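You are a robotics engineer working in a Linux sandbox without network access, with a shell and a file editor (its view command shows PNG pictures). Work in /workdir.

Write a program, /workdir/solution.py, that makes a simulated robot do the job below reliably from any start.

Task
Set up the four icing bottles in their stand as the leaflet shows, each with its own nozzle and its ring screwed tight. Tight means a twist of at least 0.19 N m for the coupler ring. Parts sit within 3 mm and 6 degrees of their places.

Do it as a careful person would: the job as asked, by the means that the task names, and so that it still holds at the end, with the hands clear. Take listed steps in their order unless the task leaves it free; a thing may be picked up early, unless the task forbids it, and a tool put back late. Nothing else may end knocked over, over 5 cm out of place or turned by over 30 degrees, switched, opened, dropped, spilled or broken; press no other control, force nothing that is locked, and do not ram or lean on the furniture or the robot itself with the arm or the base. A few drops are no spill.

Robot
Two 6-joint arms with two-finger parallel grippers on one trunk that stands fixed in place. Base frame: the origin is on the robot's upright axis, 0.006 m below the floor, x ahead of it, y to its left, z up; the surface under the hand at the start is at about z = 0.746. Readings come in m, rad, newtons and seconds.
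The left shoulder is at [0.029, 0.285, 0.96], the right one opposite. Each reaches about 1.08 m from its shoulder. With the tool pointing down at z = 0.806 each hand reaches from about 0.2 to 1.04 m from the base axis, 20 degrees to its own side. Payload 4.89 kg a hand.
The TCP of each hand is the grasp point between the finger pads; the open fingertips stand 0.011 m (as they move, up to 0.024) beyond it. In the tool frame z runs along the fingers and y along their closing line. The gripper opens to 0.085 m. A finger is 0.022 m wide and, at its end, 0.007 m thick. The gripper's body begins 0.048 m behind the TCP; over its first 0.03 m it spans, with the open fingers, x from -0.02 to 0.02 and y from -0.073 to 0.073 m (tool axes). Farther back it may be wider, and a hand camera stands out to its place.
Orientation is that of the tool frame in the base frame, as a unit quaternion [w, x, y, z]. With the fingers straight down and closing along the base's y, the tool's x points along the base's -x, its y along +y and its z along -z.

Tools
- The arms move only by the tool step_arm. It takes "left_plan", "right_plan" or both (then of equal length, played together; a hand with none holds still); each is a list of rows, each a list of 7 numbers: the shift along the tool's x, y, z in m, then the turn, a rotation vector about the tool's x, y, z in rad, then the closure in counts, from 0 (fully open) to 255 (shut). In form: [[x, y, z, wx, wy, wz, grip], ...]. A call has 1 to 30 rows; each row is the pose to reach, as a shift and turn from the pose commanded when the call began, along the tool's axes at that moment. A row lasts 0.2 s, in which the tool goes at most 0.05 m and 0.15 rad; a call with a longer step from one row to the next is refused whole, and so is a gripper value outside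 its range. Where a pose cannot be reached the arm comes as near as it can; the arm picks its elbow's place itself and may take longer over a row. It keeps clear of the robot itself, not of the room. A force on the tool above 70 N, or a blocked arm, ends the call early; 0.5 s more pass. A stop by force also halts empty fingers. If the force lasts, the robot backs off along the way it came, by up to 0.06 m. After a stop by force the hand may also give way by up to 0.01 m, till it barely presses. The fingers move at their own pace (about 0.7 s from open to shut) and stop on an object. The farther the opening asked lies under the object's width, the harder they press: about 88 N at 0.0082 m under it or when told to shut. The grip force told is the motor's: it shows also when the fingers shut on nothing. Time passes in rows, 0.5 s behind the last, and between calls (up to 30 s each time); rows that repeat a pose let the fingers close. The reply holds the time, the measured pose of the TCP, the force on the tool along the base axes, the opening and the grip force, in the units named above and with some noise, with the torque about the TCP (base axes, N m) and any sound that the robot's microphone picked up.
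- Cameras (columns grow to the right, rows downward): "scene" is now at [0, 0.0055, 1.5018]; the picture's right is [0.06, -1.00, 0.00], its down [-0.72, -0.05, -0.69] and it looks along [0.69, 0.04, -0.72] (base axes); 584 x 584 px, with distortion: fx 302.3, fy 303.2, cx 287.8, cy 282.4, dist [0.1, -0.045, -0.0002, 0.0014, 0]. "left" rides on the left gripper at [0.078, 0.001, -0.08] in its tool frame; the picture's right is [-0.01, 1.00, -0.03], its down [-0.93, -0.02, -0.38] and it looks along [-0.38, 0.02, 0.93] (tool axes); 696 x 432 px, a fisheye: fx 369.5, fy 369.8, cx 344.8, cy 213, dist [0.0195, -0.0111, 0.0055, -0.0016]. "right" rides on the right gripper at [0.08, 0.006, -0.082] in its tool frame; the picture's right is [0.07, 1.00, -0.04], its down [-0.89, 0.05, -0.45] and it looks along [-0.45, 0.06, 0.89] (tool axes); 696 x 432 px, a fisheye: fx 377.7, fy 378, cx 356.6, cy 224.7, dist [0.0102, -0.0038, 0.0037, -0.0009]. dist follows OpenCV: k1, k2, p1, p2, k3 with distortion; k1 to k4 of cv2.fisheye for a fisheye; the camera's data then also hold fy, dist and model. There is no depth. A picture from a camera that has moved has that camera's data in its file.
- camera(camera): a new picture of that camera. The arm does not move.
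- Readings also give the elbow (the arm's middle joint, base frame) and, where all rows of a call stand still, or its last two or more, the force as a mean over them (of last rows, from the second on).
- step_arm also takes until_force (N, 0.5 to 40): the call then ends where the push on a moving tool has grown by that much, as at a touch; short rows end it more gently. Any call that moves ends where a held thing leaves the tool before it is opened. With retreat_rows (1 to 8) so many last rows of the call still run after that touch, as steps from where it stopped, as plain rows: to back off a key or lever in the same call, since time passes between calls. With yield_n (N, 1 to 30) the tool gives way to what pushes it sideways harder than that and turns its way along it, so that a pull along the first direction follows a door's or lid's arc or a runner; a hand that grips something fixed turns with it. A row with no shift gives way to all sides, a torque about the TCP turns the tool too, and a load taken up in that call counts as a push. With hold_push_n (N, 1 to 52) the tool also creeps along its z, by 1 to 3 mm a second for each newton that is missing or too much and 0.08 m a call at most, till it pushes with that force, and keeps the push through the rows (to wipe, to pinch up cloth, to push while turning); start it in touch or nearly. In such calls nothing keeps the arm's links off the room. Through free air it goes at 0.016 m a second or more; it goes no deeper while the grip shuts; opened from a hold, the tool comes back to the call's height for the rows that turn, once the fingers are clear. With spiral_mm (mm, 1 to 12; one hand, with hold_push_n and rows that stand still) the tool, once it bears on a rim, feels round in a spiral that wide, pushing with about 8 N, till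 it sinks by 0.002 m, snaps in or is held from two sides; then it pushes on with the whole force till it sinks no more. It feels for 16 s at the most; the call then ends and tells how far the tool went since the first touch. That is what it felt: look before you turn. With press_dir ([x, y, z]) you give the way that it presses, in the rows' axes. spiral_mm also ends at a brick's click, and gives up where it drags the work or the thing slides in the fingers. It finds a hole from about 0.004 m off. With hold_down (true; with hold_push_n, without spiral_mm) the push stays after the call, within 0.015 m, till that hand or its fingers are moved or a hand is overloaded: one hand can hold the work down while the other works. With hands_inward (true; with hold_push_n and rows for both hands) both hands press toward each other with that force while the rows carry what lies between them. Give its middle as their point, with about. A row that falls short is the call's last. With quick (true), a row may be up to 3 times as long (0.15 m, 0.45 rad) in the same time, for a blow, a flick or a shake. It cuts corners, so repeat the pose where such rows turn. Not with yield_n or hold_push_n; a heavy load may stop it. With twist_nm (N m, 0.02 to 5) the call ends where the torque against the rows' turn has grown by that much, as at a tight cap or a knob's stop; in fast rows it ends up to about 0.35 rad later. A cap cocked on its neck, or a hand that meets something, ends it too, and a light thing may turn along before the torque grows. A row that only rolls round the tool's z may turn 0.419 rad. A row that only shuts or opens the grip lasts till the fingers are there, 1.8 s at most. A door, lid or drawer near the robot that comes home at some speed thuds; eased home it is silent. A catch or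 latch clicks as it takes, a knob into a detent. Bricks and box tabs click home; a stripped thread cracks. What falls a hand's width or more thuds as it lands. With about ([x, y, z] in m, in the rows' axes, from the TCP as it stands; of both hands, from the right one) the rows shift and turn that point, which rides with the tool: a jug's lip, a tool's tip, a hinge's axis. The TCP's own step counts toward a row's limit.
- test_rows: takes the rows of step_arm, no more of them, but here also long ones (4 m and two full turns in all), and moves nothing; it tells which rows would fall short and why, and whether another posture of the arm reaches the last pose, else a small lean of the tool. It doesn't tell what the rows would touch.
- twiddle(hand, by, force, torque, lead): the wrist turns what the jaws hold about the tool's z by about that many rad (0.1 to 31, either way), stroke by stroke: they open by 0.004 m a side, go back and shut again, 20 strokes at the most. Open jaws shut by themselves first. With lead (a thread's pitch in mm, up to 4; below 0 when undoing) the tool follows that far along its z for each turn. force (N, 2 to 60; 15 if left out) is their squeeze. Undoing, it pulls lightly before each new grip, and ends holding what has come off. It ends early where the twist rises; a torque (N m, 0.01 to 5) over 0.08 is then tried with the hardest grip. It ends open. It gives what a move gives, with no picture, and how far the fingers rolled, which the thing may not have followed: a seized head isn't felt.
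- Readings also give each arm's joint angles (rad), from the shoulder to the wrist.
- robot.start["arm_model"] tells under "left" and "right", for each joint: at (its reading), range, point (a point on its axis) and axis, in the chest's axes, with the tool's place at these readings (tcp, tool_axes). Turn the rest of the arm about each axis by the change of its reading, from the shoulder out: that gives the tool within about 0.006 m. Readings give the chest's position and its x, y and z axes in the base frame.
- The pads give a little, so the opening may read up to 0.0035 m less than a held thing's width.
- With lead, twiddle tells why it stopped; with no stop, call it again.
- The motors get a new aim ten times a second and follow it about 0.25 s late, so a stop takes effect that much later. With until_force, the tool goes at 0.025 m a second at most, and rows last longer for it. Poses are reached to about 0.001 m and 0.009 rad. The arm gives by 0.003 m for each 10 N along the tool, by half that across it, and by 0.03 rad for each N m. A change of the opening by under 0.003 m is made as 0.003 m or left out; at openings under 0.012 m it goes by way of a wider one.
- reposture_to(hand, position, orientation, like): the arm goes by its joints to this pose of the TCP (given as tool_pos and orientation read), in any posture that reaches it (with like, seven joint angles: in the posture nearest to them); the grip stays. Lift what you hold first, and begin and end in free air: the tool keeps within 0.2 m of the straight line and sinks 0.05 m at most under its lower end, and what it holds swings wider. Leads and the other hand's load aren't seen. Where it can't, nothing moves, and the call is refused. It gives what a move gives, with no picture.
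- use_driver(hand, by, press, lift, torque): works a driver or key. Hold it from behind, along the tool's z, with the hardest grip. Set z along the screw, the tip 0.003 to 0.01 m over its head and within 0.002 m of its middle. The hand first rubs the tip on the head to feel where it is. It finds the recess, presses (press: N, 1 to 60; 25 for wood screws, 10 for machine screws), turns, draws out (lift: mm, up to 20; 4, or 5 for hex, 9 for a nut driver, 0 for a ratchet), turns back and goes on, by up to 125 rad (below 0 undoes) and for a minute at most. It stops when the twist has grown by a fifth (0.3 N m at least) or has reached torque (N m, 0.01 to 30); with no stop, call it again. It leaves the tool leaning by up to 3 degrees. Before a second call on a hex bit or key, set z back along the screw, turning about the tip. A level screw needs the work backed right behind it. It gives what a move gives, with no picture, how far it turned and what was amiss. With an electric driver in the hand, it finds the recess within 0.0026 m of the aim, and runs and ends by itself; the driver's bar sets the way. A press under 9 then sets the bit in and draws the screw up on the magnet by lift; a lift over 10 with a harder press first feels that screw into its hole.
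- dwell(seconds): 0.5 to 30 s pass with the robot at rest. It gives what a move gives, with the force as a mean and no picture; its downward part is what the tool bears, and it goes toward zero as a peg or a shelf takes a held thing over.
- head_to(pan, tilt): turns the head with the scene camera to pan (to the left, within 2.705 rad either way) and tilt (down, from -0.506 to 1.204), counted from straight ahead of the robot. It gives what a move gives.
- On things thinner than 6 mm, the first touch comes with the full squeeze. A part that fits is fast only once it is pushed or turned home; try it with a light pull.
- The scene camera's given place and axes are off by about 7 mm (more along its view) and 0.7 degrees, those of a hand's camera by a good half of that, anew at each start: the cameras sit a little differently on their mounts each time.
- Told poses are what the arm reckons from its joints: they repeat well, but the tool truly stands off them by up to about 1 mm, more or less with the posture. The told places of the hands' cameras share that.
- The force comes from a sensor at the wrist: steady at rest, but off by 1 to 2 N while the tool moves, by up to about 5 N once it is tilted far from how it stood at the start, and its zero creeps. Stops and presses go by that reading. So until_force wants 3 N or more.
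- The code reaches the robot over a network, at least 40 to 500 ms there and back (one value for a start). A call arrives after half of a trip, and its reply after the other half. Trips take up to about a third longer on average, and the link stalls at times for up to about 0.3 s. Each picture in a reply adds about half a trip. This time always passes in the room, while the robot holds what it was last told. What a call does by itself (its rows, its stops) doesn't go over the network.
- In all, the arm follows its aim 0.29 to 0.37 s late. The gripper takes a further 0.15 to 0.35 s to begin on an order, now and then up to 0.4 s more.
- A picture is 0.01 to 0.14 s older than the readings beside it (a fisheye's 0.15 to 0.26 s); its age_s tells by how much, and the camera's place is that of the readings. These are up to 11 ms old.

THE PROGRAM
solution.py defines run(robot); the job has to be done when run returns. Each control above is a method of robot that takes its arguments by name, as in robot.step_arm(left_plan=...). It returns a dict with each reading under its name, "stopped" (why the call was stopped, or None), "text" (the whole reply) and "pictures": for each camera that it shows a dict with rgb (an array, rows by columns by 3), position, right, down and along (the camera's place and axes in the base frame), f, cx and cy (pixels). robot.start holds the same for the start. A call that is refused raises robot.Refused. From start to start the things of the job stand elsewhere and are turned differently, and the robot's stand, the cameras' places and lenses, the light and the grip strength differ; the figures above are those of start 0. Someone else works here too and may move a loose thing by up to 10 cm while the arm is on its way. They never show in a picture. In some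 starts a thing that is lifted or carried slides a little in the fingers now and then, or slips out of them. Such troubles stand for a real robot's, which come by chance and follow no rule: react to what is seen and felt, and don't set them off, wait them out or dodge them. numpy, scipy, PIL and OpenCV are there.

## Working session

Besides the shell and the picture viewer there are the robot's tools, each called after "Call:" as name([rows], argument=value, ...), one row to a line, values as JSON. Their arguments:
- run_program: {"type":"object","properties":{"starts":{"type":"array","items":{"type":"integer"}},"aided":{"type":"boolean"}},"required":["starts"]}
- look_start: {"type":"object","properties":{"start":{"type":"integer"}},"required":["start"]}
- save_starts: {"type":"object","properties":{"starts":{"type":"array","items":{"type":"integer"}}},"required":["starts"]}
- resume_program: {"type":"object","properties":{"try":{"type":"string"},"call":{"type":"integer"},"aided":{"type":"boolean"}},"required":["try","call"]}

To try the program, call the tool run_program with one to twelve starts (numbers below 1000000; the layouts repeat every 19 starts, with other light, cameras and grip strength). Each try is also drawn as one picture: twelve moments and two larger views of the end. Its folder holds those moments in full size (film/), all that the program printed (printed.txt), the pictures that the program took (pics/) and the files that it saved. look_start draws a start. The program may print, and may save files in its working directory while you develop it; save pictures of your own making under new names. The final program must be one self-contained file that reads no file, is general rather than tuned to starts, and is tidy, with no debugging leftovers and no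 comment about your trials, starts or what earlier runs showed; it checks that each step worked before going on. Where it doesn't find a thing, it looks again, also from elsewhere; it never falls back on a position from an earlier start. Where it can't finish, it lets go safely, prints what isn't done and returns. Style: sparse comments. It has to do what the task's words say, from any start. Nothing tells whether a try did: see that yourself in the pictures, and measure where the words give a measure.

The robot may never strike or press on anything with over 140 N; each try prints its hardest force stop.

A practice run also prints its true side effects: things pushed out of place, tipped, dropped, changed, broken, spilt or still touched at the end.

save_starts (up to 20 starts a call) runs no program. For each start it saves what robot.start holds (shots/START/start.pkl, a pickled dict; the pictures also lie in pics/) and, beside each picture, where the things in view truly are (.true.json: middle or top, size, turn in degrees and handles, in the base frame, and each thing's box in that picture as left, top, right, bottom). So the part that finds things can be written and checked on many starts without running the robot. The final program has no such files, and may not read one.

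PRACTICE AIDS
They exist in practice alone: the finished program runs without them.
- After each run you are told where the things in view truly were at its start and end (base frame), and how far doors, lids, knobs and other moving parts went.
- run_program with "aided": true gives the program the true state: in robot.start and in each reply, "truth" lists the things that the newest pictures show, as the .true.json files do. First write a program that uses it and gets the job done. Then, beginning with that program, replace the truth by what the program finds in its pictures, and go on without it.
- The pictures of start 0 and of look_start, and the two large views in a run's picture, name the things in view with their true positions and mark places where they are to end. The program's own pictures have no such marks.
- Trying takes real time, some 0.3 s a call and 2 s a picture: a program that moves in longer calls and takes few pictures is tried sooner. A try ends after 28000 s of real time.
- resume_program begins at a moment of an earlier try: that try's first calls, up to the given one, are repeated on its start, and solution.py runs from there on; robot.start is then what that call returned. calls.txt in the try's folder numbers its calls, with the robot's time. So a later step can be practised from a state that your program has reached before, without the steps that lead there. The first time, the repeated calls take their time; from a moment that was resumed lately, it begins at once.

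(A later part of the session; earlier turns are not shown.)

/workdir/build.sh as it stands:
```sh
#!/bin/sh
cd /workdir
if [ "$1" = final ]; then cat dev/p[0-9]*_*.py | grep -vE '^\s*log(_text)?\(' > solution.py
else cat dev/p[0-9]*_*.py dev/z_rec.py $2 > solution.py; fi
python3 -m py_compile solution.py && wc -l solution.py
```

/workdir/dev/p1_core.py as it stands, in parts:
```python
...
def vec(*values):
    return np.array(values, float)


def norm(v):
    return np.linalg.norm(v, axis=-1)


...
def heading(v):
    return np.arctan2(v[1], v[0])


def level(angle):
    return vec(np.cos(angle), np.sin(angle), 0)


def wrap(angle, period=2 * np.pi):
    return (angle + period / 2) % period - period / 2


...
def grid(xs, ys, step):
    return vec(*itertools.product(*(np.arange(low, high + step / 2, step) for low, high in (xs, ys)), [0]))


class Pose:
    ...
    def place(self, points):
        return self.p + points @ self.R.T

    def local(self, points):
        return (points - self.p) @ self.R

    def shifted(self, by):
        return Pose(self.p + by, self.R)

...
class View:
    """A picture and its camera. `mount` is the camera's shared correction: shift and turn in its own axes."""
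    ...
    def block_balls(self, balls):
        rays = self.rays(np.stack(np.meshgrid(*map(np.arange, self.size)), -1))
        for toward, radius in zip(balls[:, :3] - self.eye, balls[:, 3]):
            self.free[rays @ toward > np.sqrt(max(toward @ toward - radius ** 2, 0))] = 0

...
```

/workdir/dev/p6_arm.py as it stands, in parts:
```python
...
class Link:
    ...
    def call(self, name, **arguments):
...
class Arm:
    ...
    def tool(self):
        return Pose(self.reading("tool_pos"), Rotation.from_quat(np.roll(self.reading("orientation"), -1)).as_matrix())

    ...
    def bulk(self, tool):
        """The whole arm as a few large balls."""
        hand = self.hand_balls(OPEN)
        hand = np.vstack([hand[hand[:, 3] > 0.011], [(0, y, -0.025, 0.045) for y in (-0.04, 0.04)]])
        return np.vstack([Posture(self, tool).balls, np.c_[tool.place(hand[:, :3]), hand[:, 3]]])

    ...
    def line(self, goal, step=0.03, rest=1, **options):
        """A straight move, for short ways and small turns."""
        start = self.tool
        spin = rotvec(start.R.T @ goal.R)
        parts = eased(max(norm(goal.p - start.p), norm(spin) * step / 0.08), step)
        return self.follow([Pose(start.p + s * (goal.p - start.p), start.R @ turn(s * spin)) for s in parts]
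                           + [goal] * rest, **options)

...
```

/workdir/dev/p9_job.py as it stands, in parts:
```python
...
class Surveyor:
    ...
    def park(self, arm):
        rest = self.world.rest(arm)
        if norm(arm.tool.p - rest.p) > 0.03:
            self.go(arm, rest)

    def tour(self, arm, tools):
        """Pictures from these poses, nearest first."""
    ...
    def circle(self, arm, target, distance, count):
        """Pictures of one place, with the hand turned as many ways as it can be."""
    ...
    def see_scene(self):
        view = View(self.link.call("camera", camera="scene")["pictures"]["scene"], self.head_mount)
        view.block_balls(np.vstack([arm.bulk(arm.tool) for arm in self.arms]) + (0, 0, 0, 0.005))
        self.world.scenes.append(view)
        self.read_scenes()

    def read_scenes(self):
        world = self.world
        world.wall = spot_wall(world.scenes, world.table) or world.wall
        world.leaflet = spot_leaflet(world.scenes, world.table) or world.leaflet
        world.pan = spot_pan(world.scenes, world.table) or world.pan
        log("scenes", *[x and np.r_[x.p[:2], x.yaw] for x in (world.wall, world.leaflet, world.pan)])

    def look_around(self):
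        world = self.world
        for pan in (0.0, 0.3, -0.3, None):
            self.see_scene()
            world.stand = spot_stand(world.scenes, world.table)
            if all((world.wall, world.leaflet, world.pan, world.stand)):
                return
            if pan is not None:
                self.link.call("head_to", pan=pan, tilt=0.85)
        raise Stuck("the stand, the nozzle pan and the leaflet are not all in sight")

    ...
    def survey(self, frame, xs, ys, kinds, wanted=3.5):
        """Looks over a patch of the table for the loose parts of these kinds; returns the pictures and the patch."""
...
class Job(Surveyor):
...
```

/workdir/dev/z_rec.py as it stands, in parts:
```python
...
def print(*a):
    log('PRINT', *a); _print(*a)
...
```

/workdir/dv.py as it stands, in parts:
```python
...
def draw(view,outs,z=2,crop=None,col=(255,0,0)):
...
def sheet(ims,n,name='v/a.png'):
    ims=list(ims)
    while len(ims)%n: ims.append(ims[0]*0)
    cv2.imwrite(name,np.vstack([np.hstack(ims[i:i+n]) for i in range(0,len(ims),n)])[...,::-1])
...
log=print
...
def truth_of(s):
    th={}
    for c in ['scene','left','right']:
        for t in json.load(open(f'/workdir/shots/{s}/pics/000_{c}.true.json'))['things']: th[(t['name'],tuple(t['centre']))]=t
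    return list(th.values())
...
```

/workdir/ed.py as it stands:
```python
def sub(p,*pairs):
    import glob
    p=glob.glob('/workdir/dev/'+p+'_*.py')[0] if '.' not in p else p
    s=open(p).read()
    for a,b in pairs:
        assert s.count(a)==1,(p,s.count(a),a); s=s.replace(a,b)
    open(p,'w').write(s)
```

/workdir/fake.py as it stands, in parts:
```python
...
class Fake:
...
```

```bash
cd /workdir && python3 - <<'E'
from ed import sub
sub('p7',('''        d = np.minimum(d, -q[:, 1] - self.doubt)
''','''        # The left shoulder is clear of the wall, so the elbow may come as near to it.
        room = -self.wall.local(self.arms[0].base)[1] - 0.12
        d = np.minimum(d, -q[:, 1] - np.minimum(self.doubt, room + 0.2 * np.maximum(points[:, 0] - 0.15, 0)))
'''))
E
cat > t23.py <<'E'
# get_bearings motion on every recorded start, with the wall seen nearer than it is
from fake import *
import dv
dv.log=lambda *a:None
S={}
for p in glob.glob('shots/*/start.pkl'): S[int(p.split('/')[1])]=p
for p in glob.glob('runs/0[12]*/rec.pkl'): S.setdefault(int(p.split('/')[1].split('start')[1]),p)
for n in sorted(S)[int(sys.argv[1])::2]:
    st=pickle.load(open(S[n],'rb')); st=st.get('start',st)
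    f=Fake(st); j=Job(f); w=j.world; out=[]
    f.head_to=lambda **k: (out.append('HEAD'),dict(f.st))[1]
    try: j.look_around()
    except Stuck as e: print(n,e); continue
    wall=w.wall; room=-wall.local(j.left.base)[1]
    for dy in (0,-.025):
        f.st=dict(st); j.link.state.update(st); w.wall=wall.shifted(vec(0,dy,0))
        try:
            for arm in j.arms: j.park(arm)
            if room<.2:
                j.tour=lambda arm,tools: (out.append(f'{arm.side[0]}{len(Job.tour(j,arm,tools))}/{len(tools)}'),[])[1]
                j.circle(j.right,w.stand.p,.26,5); w.doubt=.02 if dy else .035
                j.circle(j.left,w.stand.p,.26,5)
                j.survey(w.wall, (-0.39, 0.21), (-0.49, -0.07), (Bottle,), 3); j.park(j.left); w.doubt=.035
        except Stuck as e: out.append(f'[{dy} {e}]')
    if out: print(n,'L%d'%(n%19),'%.3f'%room,*out,flush=True)
print('done',len(S))
E
(timeout 570 python3 -u t23.py 0 > v/o0.txt 2>&1 & timeout 570 python3 -u t23.py 1 > v/o1.txt 2>&1; wait); sort -n v/o0.txt v/o1.txt
```

```text
0 L0 0.170 r5/5 l5/5 l8/8 r5/5 l5/5 l8/8
done 138
done 138
4 L4 0.192 r5/5 l5/5 l8/8 r5/5 l5/5 l8/8
6 L6 0.189 r5/5 l5/5 l8/8 r5/5 l5/5 l8/8
8 L8 0.184 r5/5 l5/5 l8/8 r5/5 l5/5 l8/8
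9 L9 0.178 r5/5 l5/5 l8/8 r5/5 l5/5 l8/8
11 L11 0.142 r5/5 l5/5 l7/8 r5/5 l5/5 l8/8
13 L13 0.158 r5/5 l5/5 l8/8 r5/5 l5/5 l8/8
14 L14 0.179 r5/5 l5/5 l8/8 r5/5 l5/5 l8/8
16 L16 0.199 r5/5 l5/5 l7/8 r5/5 l5/5 l8/8
19 L0 0.189 r5/5 l5/5 l8/8 r5/5 l5/5 l8/8
20 L1 0.190 r5/5 l5/5 l8/8 r5/5 l5/5 l8/8
23 L4 0.184 r5/5 l5/5 l8/8 r5/5 l5/5 l9/9
27 L8 0.180 r5/5 l5/5 l7/7 r5/5 l5/5 l7/7
28 L9 0.184 r5/5 l5/5 l9/9 r5/5 l5/5 l9/9
29 L10 0.191 r5/5 l5/5 l7/8 r5/5 l5/5 l7/8
30 L11 0.163 r5/5 l5/5 l9/9 r5/5 l5/5 l8/8
32 L13 0.134 r5/5 l5/5 l9/9 r5/5 l5/5 l5/8
33 L14 0.183 r5/5 l5/5 l8/8 r5/5 l5/5 l8/8
34 L15 0.192 r5/5 l5/5 l8/8 r5/5 l5/5 l8/8
51 L13 0.170 r5/5 l5/5 l9/9 r5/5 l5/5 l9/9
52 L14 0.174 r5/5 l5/5 l8/8 r5/5 l5/5 l7/8
53 L15 0.195 r5/5 l5/5 l7/7 r5/5 l5/5 l7/7
57 L0 0.186 r5/5 l5/5 l8/8 r5/5 l5/5 l9/9
58 L1 0.190 r5/5 l5/5 l8/8 r5/5 l5/5 l7/7
61 L4 0.196 r5/5 l5/5 l9/9 r5/5 l5/5 l8/8
65 L8 0.176 r5/5 l5/5 l7/7 r5/5 l5/5 l8/8
66 L9 0.177 r5/5 l5/5 l8/8 r5/5 l5/5 l8/8
67 L10 0.196 r5/5 l5/5 l8/8 r5/5 l5/5 l8/8
68 L11 0.161 r5/5 l5/5 l8/8 r5/5 l5/5 l8/8
70 L13 0.162 r5/5 l5/5 l8/8 r5/5 l5/5 l7/7
71 L14 0.172 r5/5 l5/5 l8/8 r5/5 l5/5 l8/8
82 L6 0.186 r5/5 l5/5 l8/8 r5/5 l5/5 l8/8
84 L8 0.180 r5/5 l5/5 l9/9 r5/5 l5/5 l8/8
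85 L9 0.176 r5/5 l5/5 l9/9 r5/5 l5/5 l8/8
87 L11 0.181 r5/5 l5/5 l7/7 r5/5 l5/5 l8/8
89 L13 0.155 r5/5 l5/5 l8/8 r5/5 l5/5 l8/8
90 L14 0.190 r5/5 l5/5 l8/8 r5/5 l5/5 l8/8
95 L0 0.178 r5/5 l5/5 l8/8 r5/5 l5/5 l9/9
99 L4 0.180 r5/5 l5/5 l8/8 r5/5 l5/5 l8/8
104 L9 0.177 r5/5 l5/5 l8/8 r5/5 l5/5 l8/8
106 L11 0.154 r5/5 l5/5 l7/7 r5/5 l5/5 l7/7
114 L0 0.173 r5/5 l5/5 l8/8 r5/5 l5/5 l8/8
122 L8 0.176 r5/5 l5/5 l9/9 r5/5 l5/5 l8/8
123 L9 0.170 r5/5 l5/5 l8/8 r5/5 l5/5 l8/8
125 L11 0.147 r5/5 l5/5 l8/8 r5/5 l5/5 l7/8
127 L13 0.186 r5/5 l5/5 l8/8 r5/5 l5/5 l8/8
133 L0 0.182 r5/5 l5/5 l7/7 r5/5 l5/5 l7/7
134 L1 0.191 r5/5 l5/5 l8/8 r5/5 l5/5 l7/7
137 L4 0.199 r5/5 l5/5 l8/8 r5/5 l5/5 l8/8
141 L8 0.176 r5/5 l5/5 l8/8 r5/5 l5/5 l8/8
148 L15 0.200 r5/5 l5/5 l8/8 r5/5 l5/5 l8/8
153 L1 0.194 r5/5 l5/5 l8/8 r5/5 l5/5 l8/8
156 L4 0.196 r5/5 l5/5 l8/8 r5/5 l5/5 l8/8
158 L6 0.183 r5/5 l5/5 l8/8 r5/5 l5/5 l8/8
1001 L13 0.152 r5/5 l5/5 l8/8 r5/5 l5/5 l8/8
20002 L14 0.196 r5/5 l5/5 l8/8 r5/5 l5/5 l8/8
999999 L10 0.196 r5/5 l5/5 l9/9 r5/5 l5/5 l8/8
```

Call:
save_starts(starts=[5000,5001,5002,5003,5004,5005,5006,5007,5008,5009,5010,5011,5012,5013,5014,5015,5016,5017,5018,5019])

```text
shots/5000: start.pkl, pics/000_scene.true.json, pics/000_right.true.json, pics/000_left.true.json
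shots/5001: start.pkl, pics/000_scene.true.json, pics/000_right.true.json, pics/000_left.true.json
shots/5002: start.pkl, pics/000_scene.true.json, pics/000_right.true.json, pics/000_left.true.json
shots/5003: start.pkl, pics/000_scene.true.json, pics/000_right.true.json, pics/000_left.true.json
shots/5004: start.pkl, pics/000_scene.true.json, pics/000_right.true.json, pics/000_left.true.json
shots/5005: start.pkl, pics/000_scene.true.json, pics/000_right.true.json, pics/000_left.true.json
shots/5006: start.pkl, pics/000_scene.true.json, pics/000_right.true.json, pics/000_left.true.json
shots/5007: start.pkl, pics/000_scene.true.json, pics/000_right.true.json, pics/000_left.true.json
shots/5008: start.pkl, pics/000_scene.true.json, pics/000_right.true.json, pics/000_left.true.json
shots/5009: start.pkl, pics/000_scene.true.json, pics/000_right.true.json, pics/000_left.true.json
shots/5010: start.pkl, pics/000_scene.true.json, pics/000_right.true.json, pics/000_left.true.json
shots/5011: start.pkl, pics/000_scene.true.json, pics/000_right.true.json, pics/000_left.true.json
shots/5012: start.pkl, pics/000_scene.true.json, pics/000_right.true.json, pics/000_left.true.json
shots/5013: start.pkl, pics/000_scene.true.json, pics/000_right.true.json, pics/000_left.true.json
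shots/5014: start.pkl, pics/000_scene.true.json, pics/000_right.true.json, pics/000_left.true.json
shots/5015: start.pkl, pics/000_scene.true.json, pics/000_right.true.json, pics/000_left.true.json
shots/5016: start.pkl, pics/000_scene.true.json, pics/000_right.true.json, pics/000_left.true.json
shots/5017: start.pkl, pics/000_scene.true.json, pics/000_right.true.json, pics/000_left.true.json
shots/5018: start.pkl, pics/000_scene.true.json, pics/000_right.true.json, pics/000_left.true.json
shots/5019: start.pkl, pics/000_scene.true.json, pics/000_right.true.json, pics/000_left.true.json
```

Call:
save_starts(starts=[5020,5021,5022,5023,5024,5025,5026,5027,5028,5029,5030,5031,5032,5033,5034,5035,5036,5037,5038,5039])

```text
shots/5020: start.pkl, pics/000_scene.true.json, pics/000_right.true.json, pics/000_left.true.json
shots/5021: start.pkl, pics/000_scene.true.json, pics/000_right.true.json, pics/000_left.true.json
shots/5022: start.pkl, pics/000_scene.true.json, pics/000_right.true.json, pics/000_left.true.json
shots/5023: start.pkl, pics/000_scene.true.json, pics/000_right.true.json, pics/000_left.true.json
shots/5024: start.pkl, pics/000_scene.true.json, pics/000_right.true.json, pics/000_left.true.json
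shots/5025: start.pkl, pics/000_scene.true.json, pics/000_right.true.json, pics/000_left.true.json
shots/5026: start.pkl, pics/000_scene.true.json, pics/000_right.true.json, pics/000_left.true.json
shots/5027: start.pkl, pics/000_scene.true.json, pics/000_right.true.json, pics/000_left.true.json
shots/5028: start.pkl, pics/000_scene.true.json, pics/000_right.true.json, pics/000_left.true.json
shots/5029: start.pkl, pics/000_scene.true.json, pics/000_right.true.json, pics/000_left.true.json
shots/5030: start.pkl, pics/000_scene.true.json, pics/000_right.true.json, pics/000_left.true.json
shots/5031: start.pkl, pics/000_scene.true.json, pics/000_right.true.json, pics/000_left.true.json
shots/5032: start.pkl, pics/000_scene.true.json, pics/000_right.true.json, pics/000_left.true.json
shots/5033: start.pkl, pics/000_scene.true.json, pics/000_right.true.json, pics/000_left.true.json
shots/5034: start.pkl, pics/000_scene.true.json, pics/000_right.true.json, pics/000_left.true.json
shots/5035: start.pkl, pics/000_scene.true.json, pics/000_right.true.json, pics/000_left.true.json
shots/5036: start.pkl, pics/000_scene.true.json, pics/000_right.true.json, pics/000_left.true.json
shots/5037: start.pkl, pics/000_scene.true.json, pics/000_right.true.json, pics/000_left.true.json
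shots/5038: start.pkl, pics/000_scene.true.json, pics/000_right.true.json, pics/000_left.true.json
shots/5039: start.pkl, pics/000_scene.true.json, pics/000_right.true.json, pics/000_left.true.json
```

Call:
save_starts(starts=[5040,5041,5042,5043,5044,5045,5046,5047,5048,5049,5050,5051,5052,5053,5054,5055,5056,5057,5058,5059])

```text
shots/5040: start.pkl, pics/000_scene.true.json, pics/000_right.true.json, pics/000_left.true.json
shots/5041: start.pkl, pics/000_scene.true.json, pics/000_right.true.json, pics/000_left.true.json
shots/5042: start.pkl, pics/000_scene.true.json, pics/000_right.true.json, pics/000_left.true.json
shots/5043: start.pkl, pics/000_scene.true.json, pics/000_right.true.json, pics/000_left.true.json
shots/5044: start.pkl, pics/000_scene.true.json, pics/000_right.true.json, pics/000_left.true.json
shots/5045: start.pkl, pics/000_scene.true.json, pics/000_right.true.json, pics/000_left.true.json
shots/5046: start.pkl, pics/000_scene.true.json, pics/000_right.true.json, pics/000_left.true.json
shots/5047: start.pkl, pics/000_scene.true.json, pics/000_right.true.json, pics/000_left.true.json
shots/5048: start.pkl, pics/000_scene.true.json, pics/000_right.true.json, pics/000_left.true.json
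shots/5049: start.pkl, pics/000_scene.true.json, pics/000_right.true.json, pics/000_left.true.json
shots/5050: start.pkl, pics/000_scene.true.json, pics/000_right.true.json, pics/000_left.true.json
shots/5051: start.pkl, pics/000_scene.true.json, pics/000_right.true.json, pics/000_left.true.json
shots/5052: start.pkl, pics/000_scene.true.json, pics/000_right.true.json, pics/000_left.true.json
shots/5053: start.pkl, pics/000_scene.true.json, pics/000_right.true.json, pics/000_left.true.json
shots/5054: start.pkl, pics/000_scene.true.json, pics/000_right.true.json, pics/000_left.true.json
shots/5055: start.pkl, pics/000_scene.true.json, pics/000_right.true.json, pics/000_left.true.json
shots/5056: start.pkl, pics/000_scene.true.json, pics/000_right.true.json, pics/000_left.true.json
shots/5057: start.pkl, pics/000_scene.true.json, pics/000_right.true.json, pics/000_left.true.json
shots/5058: start.pkl, pics/000_scene.true.json, pics/000_right.true.json, pics/000_left.true.json
shots/5059: start.pkl, pics/000_scene.true.json, pics/000_right.true.json, pics/000_left.true.json
```

Call:
save_starts(starts=[5060,5061,5062,5063,5064,5065,5066,5067,5068,5069,5070,5071,5072,5073,5074,5075,5076,5077,5078,5079])

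```text
shots/5060: start.pkl, pics/000_scene.true.json, pics/000_right.true.json, pics/000_left.true.json
shots/5061: start.pkl, pics/000_scene.true.json, pics/000_right.true.json, pics/000_left.true.json
shots/5062: start.pkl, pics/000_scene.true.json, pics/000_right.true.json, pics/000_left.true.json
shots/5063: start.pkl, pics/000_scene.true.json, pics/000_right.true.json, pics/000_left.true.json
shots/5064: start.pkl, pics/000_scene.true.json, pics/000_right.true.json, pics/000_left.true.json
shots/5065: start.pkl, pics/000_scene.true.json, pics/000_right.true.json, pics/000_left.true.json
shots/5066: start.pkl, pics/000_scene.true.json, pics/000_right.true.json, pics/000_left.true.json
shots/5067: start.pkl, pics/000_scene.true.json, pics/000_right.true.json, pics/000_left.true.json
shots/5068: start.pkl, pics/000_scene.true.json, pics/000_right.true.json, pics/000_left.true.json
shots/5069: start.pkl, pics/000_scene.true.json, pics/000_right.true.json, pics/000_left.true.json
shots/5070: start.pkl, pics/000_scene.true.json, pics/000_right.true.json, pics/000_left.true.json
shots/5071: start.pkl, pics/000_scene.true.json, pics/000_right.true.json, pics/000_left.true.json
shots/5072: start.pkl, pics/000_scene.true.json, pics/000_right.true.json, pics/000_left.true.json
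shots/5073: start.pkl, pics/000_scene.true.json, pics/000_right.true.json, pics/000_left.true.json
shots/5074: start.pkl, pics/000_scene.true.json, pics/000_right.true.json, pics/000_left.true.json
shots/5075: start.pkl, pics/000_scene.true.json, pics/000_right.true.json, pics/000_left.true.json
shots/5076: start.pkl, pics/000_scene.true.json, pics/000_right.true.json, pics/000_left.true.json
shots/5077: start.pkl, pics/000_scene.true.json, pics/000_right.true.json, pics/000_left.true.json
shots/5078: start.pkl, pics/000_scene.true.json, pics/000_right.true.json, pics/000_left.true.json
shots/5079: start.pkl, pics/000_scene.true.json, pics/000_right.true.json, pics/000_left.true.json
```

Call:
save_starts(starts=[5080,5081,5082,5083,5084,5085,5086,5087,5088,5089,5090,5091,5092,5093,5094,5095,5096,5097,5098,5099])

```text
shots/5080: start.pkl, pics/000_scene.true.json, pics/000_right.true.json, pics/000_left.true.json
shots/5081: start.pkl, pics/000_scene.true.json, pics/000_right.true.json, pics/000_left.true.json
shots/5082: start.pkl, pics/000_scene.true.json, pics/000_right.true.json, pics/000_left.true.json
shots/5083: start.pkl, pics/000_scene.true.json, pics/000_right.true.json, pics/000_left.true.json
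shots/5084: start.pkl, pics/000_scene.true.json, pics/000_right.true.json, pics/000_left.true.json
shots/5085: start.pkl, pics/000_scene.true.json, pics/000_right.true.json, pics/000_left.true.json
shots/5086: start.pkl, pics/000_scene.true.json, pics/000_right.true.json, pics/000_left.true.json
shots/5087: start.pkl, pics/000_scene.true.json, pics/000_right.true.json, pics/000_left.true.json
shots/5088: start.pkl, pics/000_scene.true.json, pics/000_right.true.json, pics/000_left.true.json
shots/5089: start.pkl, pics/000_scene.true.json, pics/000_right.true.json, pics/000_left.true.json
shots/5090: start.pkl, pics/000_scene.true.json, pics/000_right.true.json, pics/000_left.true.json
shots/5091: start.pkl, pics/000_scene.true.json, pics/000_right.true.json, pics/000_left.true.json
shots/5092: start.pkl, pics/000_scene.true.json, pics/000_right.true.json, pics/000_left.true.json
shots/5093: start.pkl, pics/000_scene.true.json, pics/000_right.true.json, pics/000_left.true.json
shots/5094: start.pkl, pics/000_scene.true.json, pics/000_right.true.json, pics/000_left.true.json
shots/5095: start.pkl, pics/000_scene.true.json, pics/000_right.true.json, pics/000_left.true.json
shots/5096: start.pkl, pics/000_scene.true.json, pics/000_right.true.json, pics/000_left.true.json
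shots/5097: start.pkl, pics/000_scene.true.json, pics/000_right.true.json, pics/000_left.true.json
shots/5098: start.pkl, pics/000_scene.true.json, pics/000_right.true.json, pics/000_left.true.json
shots/5099: start.pkl, pics/000_scene.true.json, pics/000_right.true.json, pics/000_left.true.json
```

```bash
cd /workdir && cat > t24.py <<'E'
from fake import *
import dv
dv.log=lambda *a:None
REF={}
for d in glob.glob('runs/02*'):
    try: l=[l for l in open(d+'/log.txt') if '] scenes' in l]
    except FileNotFoundError: continue
    if len(l)>2: REF.setdefault(int(d.split('start')[1])%19,[]).append(np.concatenate([np.array(x.split(),float) for x in __import__('re').findall(r'\[([^\]]*)\]',l[-1])[1:3]]))
E=[]
for n in range(5000+int(sys.argv[1]),5100,2):
    st=pickle.load(open(f'shots/{n}/start.pkl','rb'))
    f=Fake(st); j=Job(f); w=j.world; out=[]
    f.head_to=lambda **k: (out.append('HEAD'),dict(f.st))[1]
    try:
        j.look_around(); T={t['name']:t for t in truth_of(n)}; ref=np.median(REF[n%19],0)
        turnkey=[k for k in T['bottle stand'] if 'turn' in k or 'yaw' in k][0]
        e=[norm(w.stand.p[:2]-T['bottle stand']['centre'][:2]),abs(wrap(w.stand.yaw-np.radians(T['bottle stand'][turnkey]))),norm(w.pan.p[:2]-T['nozzle pan']['centre'][:2]),abs(wrap(w.pan.yaw-np.radians(T['nozzle pan'][turnkey]))),
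           abs(w.wall.p[1]-ref[1]),abs(w.wall.yaw-ref[2]),abs(w.leaflet.p[0]-ref[3]),abs(w.leaflet.p[1]-ref[4]),abs(w.leaflet.yaw-ref[5])]
        E.append(e)
        if np.any(np.array(e)>[.04,.1,.06,.15,.05,.1,.06,.06,.1]): out.append(np.round(e,3))
        for arm in j.arms: j.park(arm)
        def t(arm,tools):
            k=len(Job.tour(j,arm,tools))
            if k<len(tools)-1 or k<4: out.append(f'{arm.side[0]}{k}/{len(tools)}')
            return []
        j.tour=t
        j.circle(j.right,w.stand.p,.26,5)
    except Stuck as e: out.append(str(e))
    if out: print(n,'L%d'%(n%19),*out,flush=True)
print('max',np.max(E,0),len(E))
E
(timeout 570 python3 -u t24.py 0 > v/o0.txt 2>&1 & timeout 570 python3 -u t24.py 1 > v/o1.txt 2>&1; wait); sort -n v/o0.txt v/o1.txt | tail -40
```

```text
                                                                                                                                          ~^^^^^^^^^^^^^^
    e=[norm(w.stand.p[:2]-T['bottle stand']['centre'][:2]),abs(wrap(w.stand.yaw-np.radians(T['bottle stand'][turnkey]))),norm(w.pan.p[:2]-T['nozzle pan']['centre'][:2]),abs(wrap(w.pan.yaw-np.radians(T['nozzle pan'][turnkey]))),
  File "/workdir/t24.py", line 17, in <module>
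KeyError: 'nozzle pan'
Traceback (most recent call last):
max [0.0361 0.0349 0.0532 0.0873 0.036  0.0436 0.1845 0.3638 0.2792] 50
5027 L11 [0.026 0.017 0.029 0.    0.036 0.018 0.021 0.005 0.209]
5032 L16 [0.014 0.017 0.017 0.035 0.01  0.    0.225 0.386 0.175]
5034 L18 [0.013 0.035 0.009 0.087 0.02  0.    0.156 0.037 0.07 ]
5065 L11 [0.017 0.017 0.03  0.    0.008 0.035 0.184 0.364 0.105]
5075 L2 [0.006 0.035 0.014 0.    0.004 0.    0.021 0.074 0.035]
5089 L16 [0.012 0.017 0.012 0.035 0.018 0.    0.05  0.028 0.279]
```

```bash
cd /workdir && python3 - <<'E'
from dv import *
import re,dv
dv.log=lambda *a:None
REF={}
for d in glob.glob('runs/02*')+glob.glob('runs/019*'):
    try: l=[l for l in open(d+'/log.txt') if '] scenes' in l]
    except FileNotFoundError: continue
    if len(l)>2: REF.setdefault(int(d.split('start')[1])%19,[]).append((d,[np.concatenate([np.array(x.split(),float) for x in re.findall(r'\[([^\]]*)\]',k)[1:3]]) for k in l]))
for L,v in sorted(REF.items()):
    ref=np.median([x[1][-1] for x in v],0)
    print(L,len(v),ref[1:],np.abs(np.array([x[1][-1] for x in v])-ref).max(0)[1:])
    for d,x in v:
        for i,y in enumerate(x):
            if np.any(np.abs(y-ref)>[1,.045,.08,.05,.05,.08]): print('   ',d,i,(y-ref)[1:])
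ims=[]
for n in (5027,5032,5034,5065,5075,5089):
    st=pickle.load(open(f'shots/{n}/start.pkl','rb'))
    class Rb: start=st
    j=Job(Rb); w=j.world; v=View(st['pictures']['scene'],np.zeros(6))
    v.block_balls(np.vstack([arm.bulk(arm.tool) for arm in j.arms]) + (0, 0, 0, 0.005))
    w.scenes=[v]; j.read_scenes()
    im=draw(v,[w.leaflet.place(grid((0,0),(-.21,.21),.005))],1)
    ims.append((im*(0.6+.4*v.free)[...,None]).astype(np.uint8)[80:400,60:520])
sheet(ims,3)
E
```

```text
0 3 [ 0.624   0.0175  0.874  -0.0298  0.0349] [0.008  0.0174 0.0011 0.0018 0.0349]
1 4 [0.784  0.2443 0.9381 0.2481 0.2094] [0.008  0.0174 0.0035 0.004  0.    ]
2 4 [ 0.56   -0.1134  0.9342 -0.0638 -0.1047] [0.004  0.0088 0.0035 0.0028 0.0349]
3 3 [ 0.676  -0.1047  0.9114 -0.0102 -0.1396] [0.012  0.0174 0.0006 0.0045 0.0349]
4 4 [0.742  0.192  0.9945 0.154  0.2094] [0.01   0.0175 0.0034 0.0037 0.0349]
5 4 [0.658 0.    0.843 0.066 0.   ] [0.002  0.0175 0.002  0.002  0.    ]
6 2 [ 0.552  -0.1134  0.8875 -0.1994 -0.0175] [0.004  0.0088 0.0015 0.0006 0.0175]
7 4 [ 0.678  -0.1396  0.8843 -0.0031 -0.1222] [0.006  0.0175 0.0079 0.0066 0.0524]
8 2 [0.69   0.1396 0.9362 0.0368 0.192 ] [0.002  0.     0.0017 0.0014 0.0175]
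9 1 [ 0.508  -0.1222  0.8555 -0.1177 -0.1745] [0. 0. 0. 0. 0.]
10 3 [0.7    0.1047 1.0003 0.0226 0.0349] [0.004  0.     0.004  0.0013 0.0349]
    runs/020_start124 0 [ 0.     -0.0174  0.0154 -0.0995  0.    ]
11 2 [ 0.558  -0.0262  0.915  -0.026   0.    ] [0.002  0.0087 0.002  0.002  0.    ]
12 3 [ 0.64   -0.0349  0.937   0.012   0.    ] [0.     0.0349 0.004  0.004  0.    ]
13 3 [0.608  0.0524 0.8929 0.0029 0.0349] [0.004  0.     0.0041 0.0039 0.    ]
14 2 [ 0.606  -0.0262  0.961  -0.068   0.    ] [0.002  0.0087 0.     0.     0.    ]
15 3 [0.68   0.0873 0.991  0.1003 0.1047] [0.004  0.0175 0.0079 0.0031 0.    ]
16 4 [ 0.582  -0.0873  0.9222 -0.0117 -0.0698] [0.006  0.     0.0062 0.0034 0.    ]
    runs/021_start130 0 [ 0.002   0.     -0.0456 -0.0335  0.384 ]
    runs/020_start130 0 [ 0.002   0.     -0.0456 -0.0335  0.384 ]
17 2 [0.706  0.0611 0.8451 0.1107 0.0698] [0.006  0.0087 0.     0.     0.    ]
18 4 [ 0.64   -0.0349  0.9725  0.0169  0.0349] [0.     0.     0.0005 0.0032 0.0349]
```

View /workdir/v/a.png

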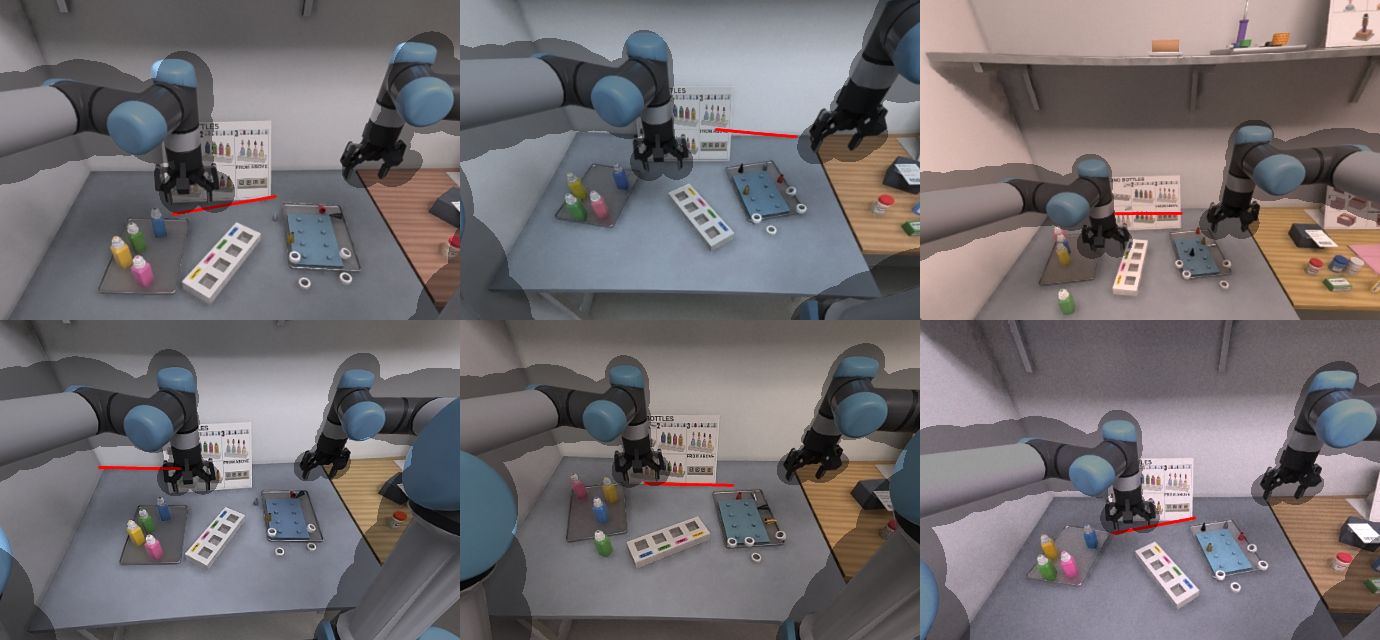

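```bash
cd /workdir && python3 - <<'E'
from ed import sub
sub('p9',('''        for pan in (0.0, 0.3, -0.3, None):
            self.see_scene()
''','''        for pan in (None, 0.0, 0.3, -0.3):
            if pan is not None:
                self.link.call("head_to", pan=pan, tilt=0.85)
                for arm in self.arms:
                    if arm.tool.p[0] > 0.48:
                        arm.line(arm.tool.shifted(0.08 * level(heading(arm.base - arm.tool.p))))
            self.see_scene()
'''),('''            if pan is not None:
                self.link.call("head_to", pan=pan, tilt=0.85)
        raise''','''        raise'''))
sub('t24.py',("T={t['name']:t for t in truth_of(n)}","T={t['name']:t for k in (n%19,n%19+19,n) for t in truth_of(k)}"),
 ("range(5000+int(sys.argv[1]),5100,2)","range(5000+int(sys.argv[1]),5100,4)"))
E
(timeout 570 python3 -u t24.py 0 > v/o0.txt 2>&1 & timeout 570 python3 -u t24.py 2 > v/o1.txt 2>&1; wait); cat v/o0.txt v/o1.txt | cut -c1-200| tail -40
```

```text
5032 L16 [0.014 0.017 0.017 0.035 0.01  0.    0.225 0.386 0.175]
5088 L15 [0.003 0.017 0.008 0.052 0.008 0.    0.03  0.185 0.07 ]
max [0.0342 0.0349 0.0428 0.0873 0.032  0.0524 0.2252 0.3859 0.1745] 25
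5034 L18 [0.013 0.035 0.009 0.087 0.02  0.    0.156 0.037 0.07 ]
5062 L8 [0.018 0.017 0.401 1.658 0.006 0.017 0.021 0.003 0.017]
5074 L1 [0.004 0.017 0.42  1.449 0.004 0.017 0.004 0.005 0.   ]
5082 L9 [0.016 0.    0.012 0.017 0.008 0.    0.166 0.059 0.07 ]
max [0.0234 0.0349 0.4204 1.6581 0.024  0.0262 0.1657 0.0588 0.0698] 25
```

```bash
cd /workdir && python3 - <<'E'
import pickle
P=[[round(float(x),4) for x in pickle.load(open(f'shots/{n}/start.pkl','rb'))['left_tool_pos']] for n in (5008,5010)]
open('dev/z_look.py','w').write(f'''
_spot=spot_stand; _n=[0]
def spot_stand(*a):
    _n[0]+=1
    for k,p in enumerate({P}):
        if norm(vec(*REC.start["left_tool_pos"])-p)<.002 and _n[0]<=2+k: return None
    return _spot(*a)
''')
print(5008%19,5010%19,P)
E
./build.sh dev dev/z_look.py
```

```text
11 13 [[0.5409, 0.1469, 1.0909], [0.6956, 0.271, 1.0165]]
2026 solution.py
```

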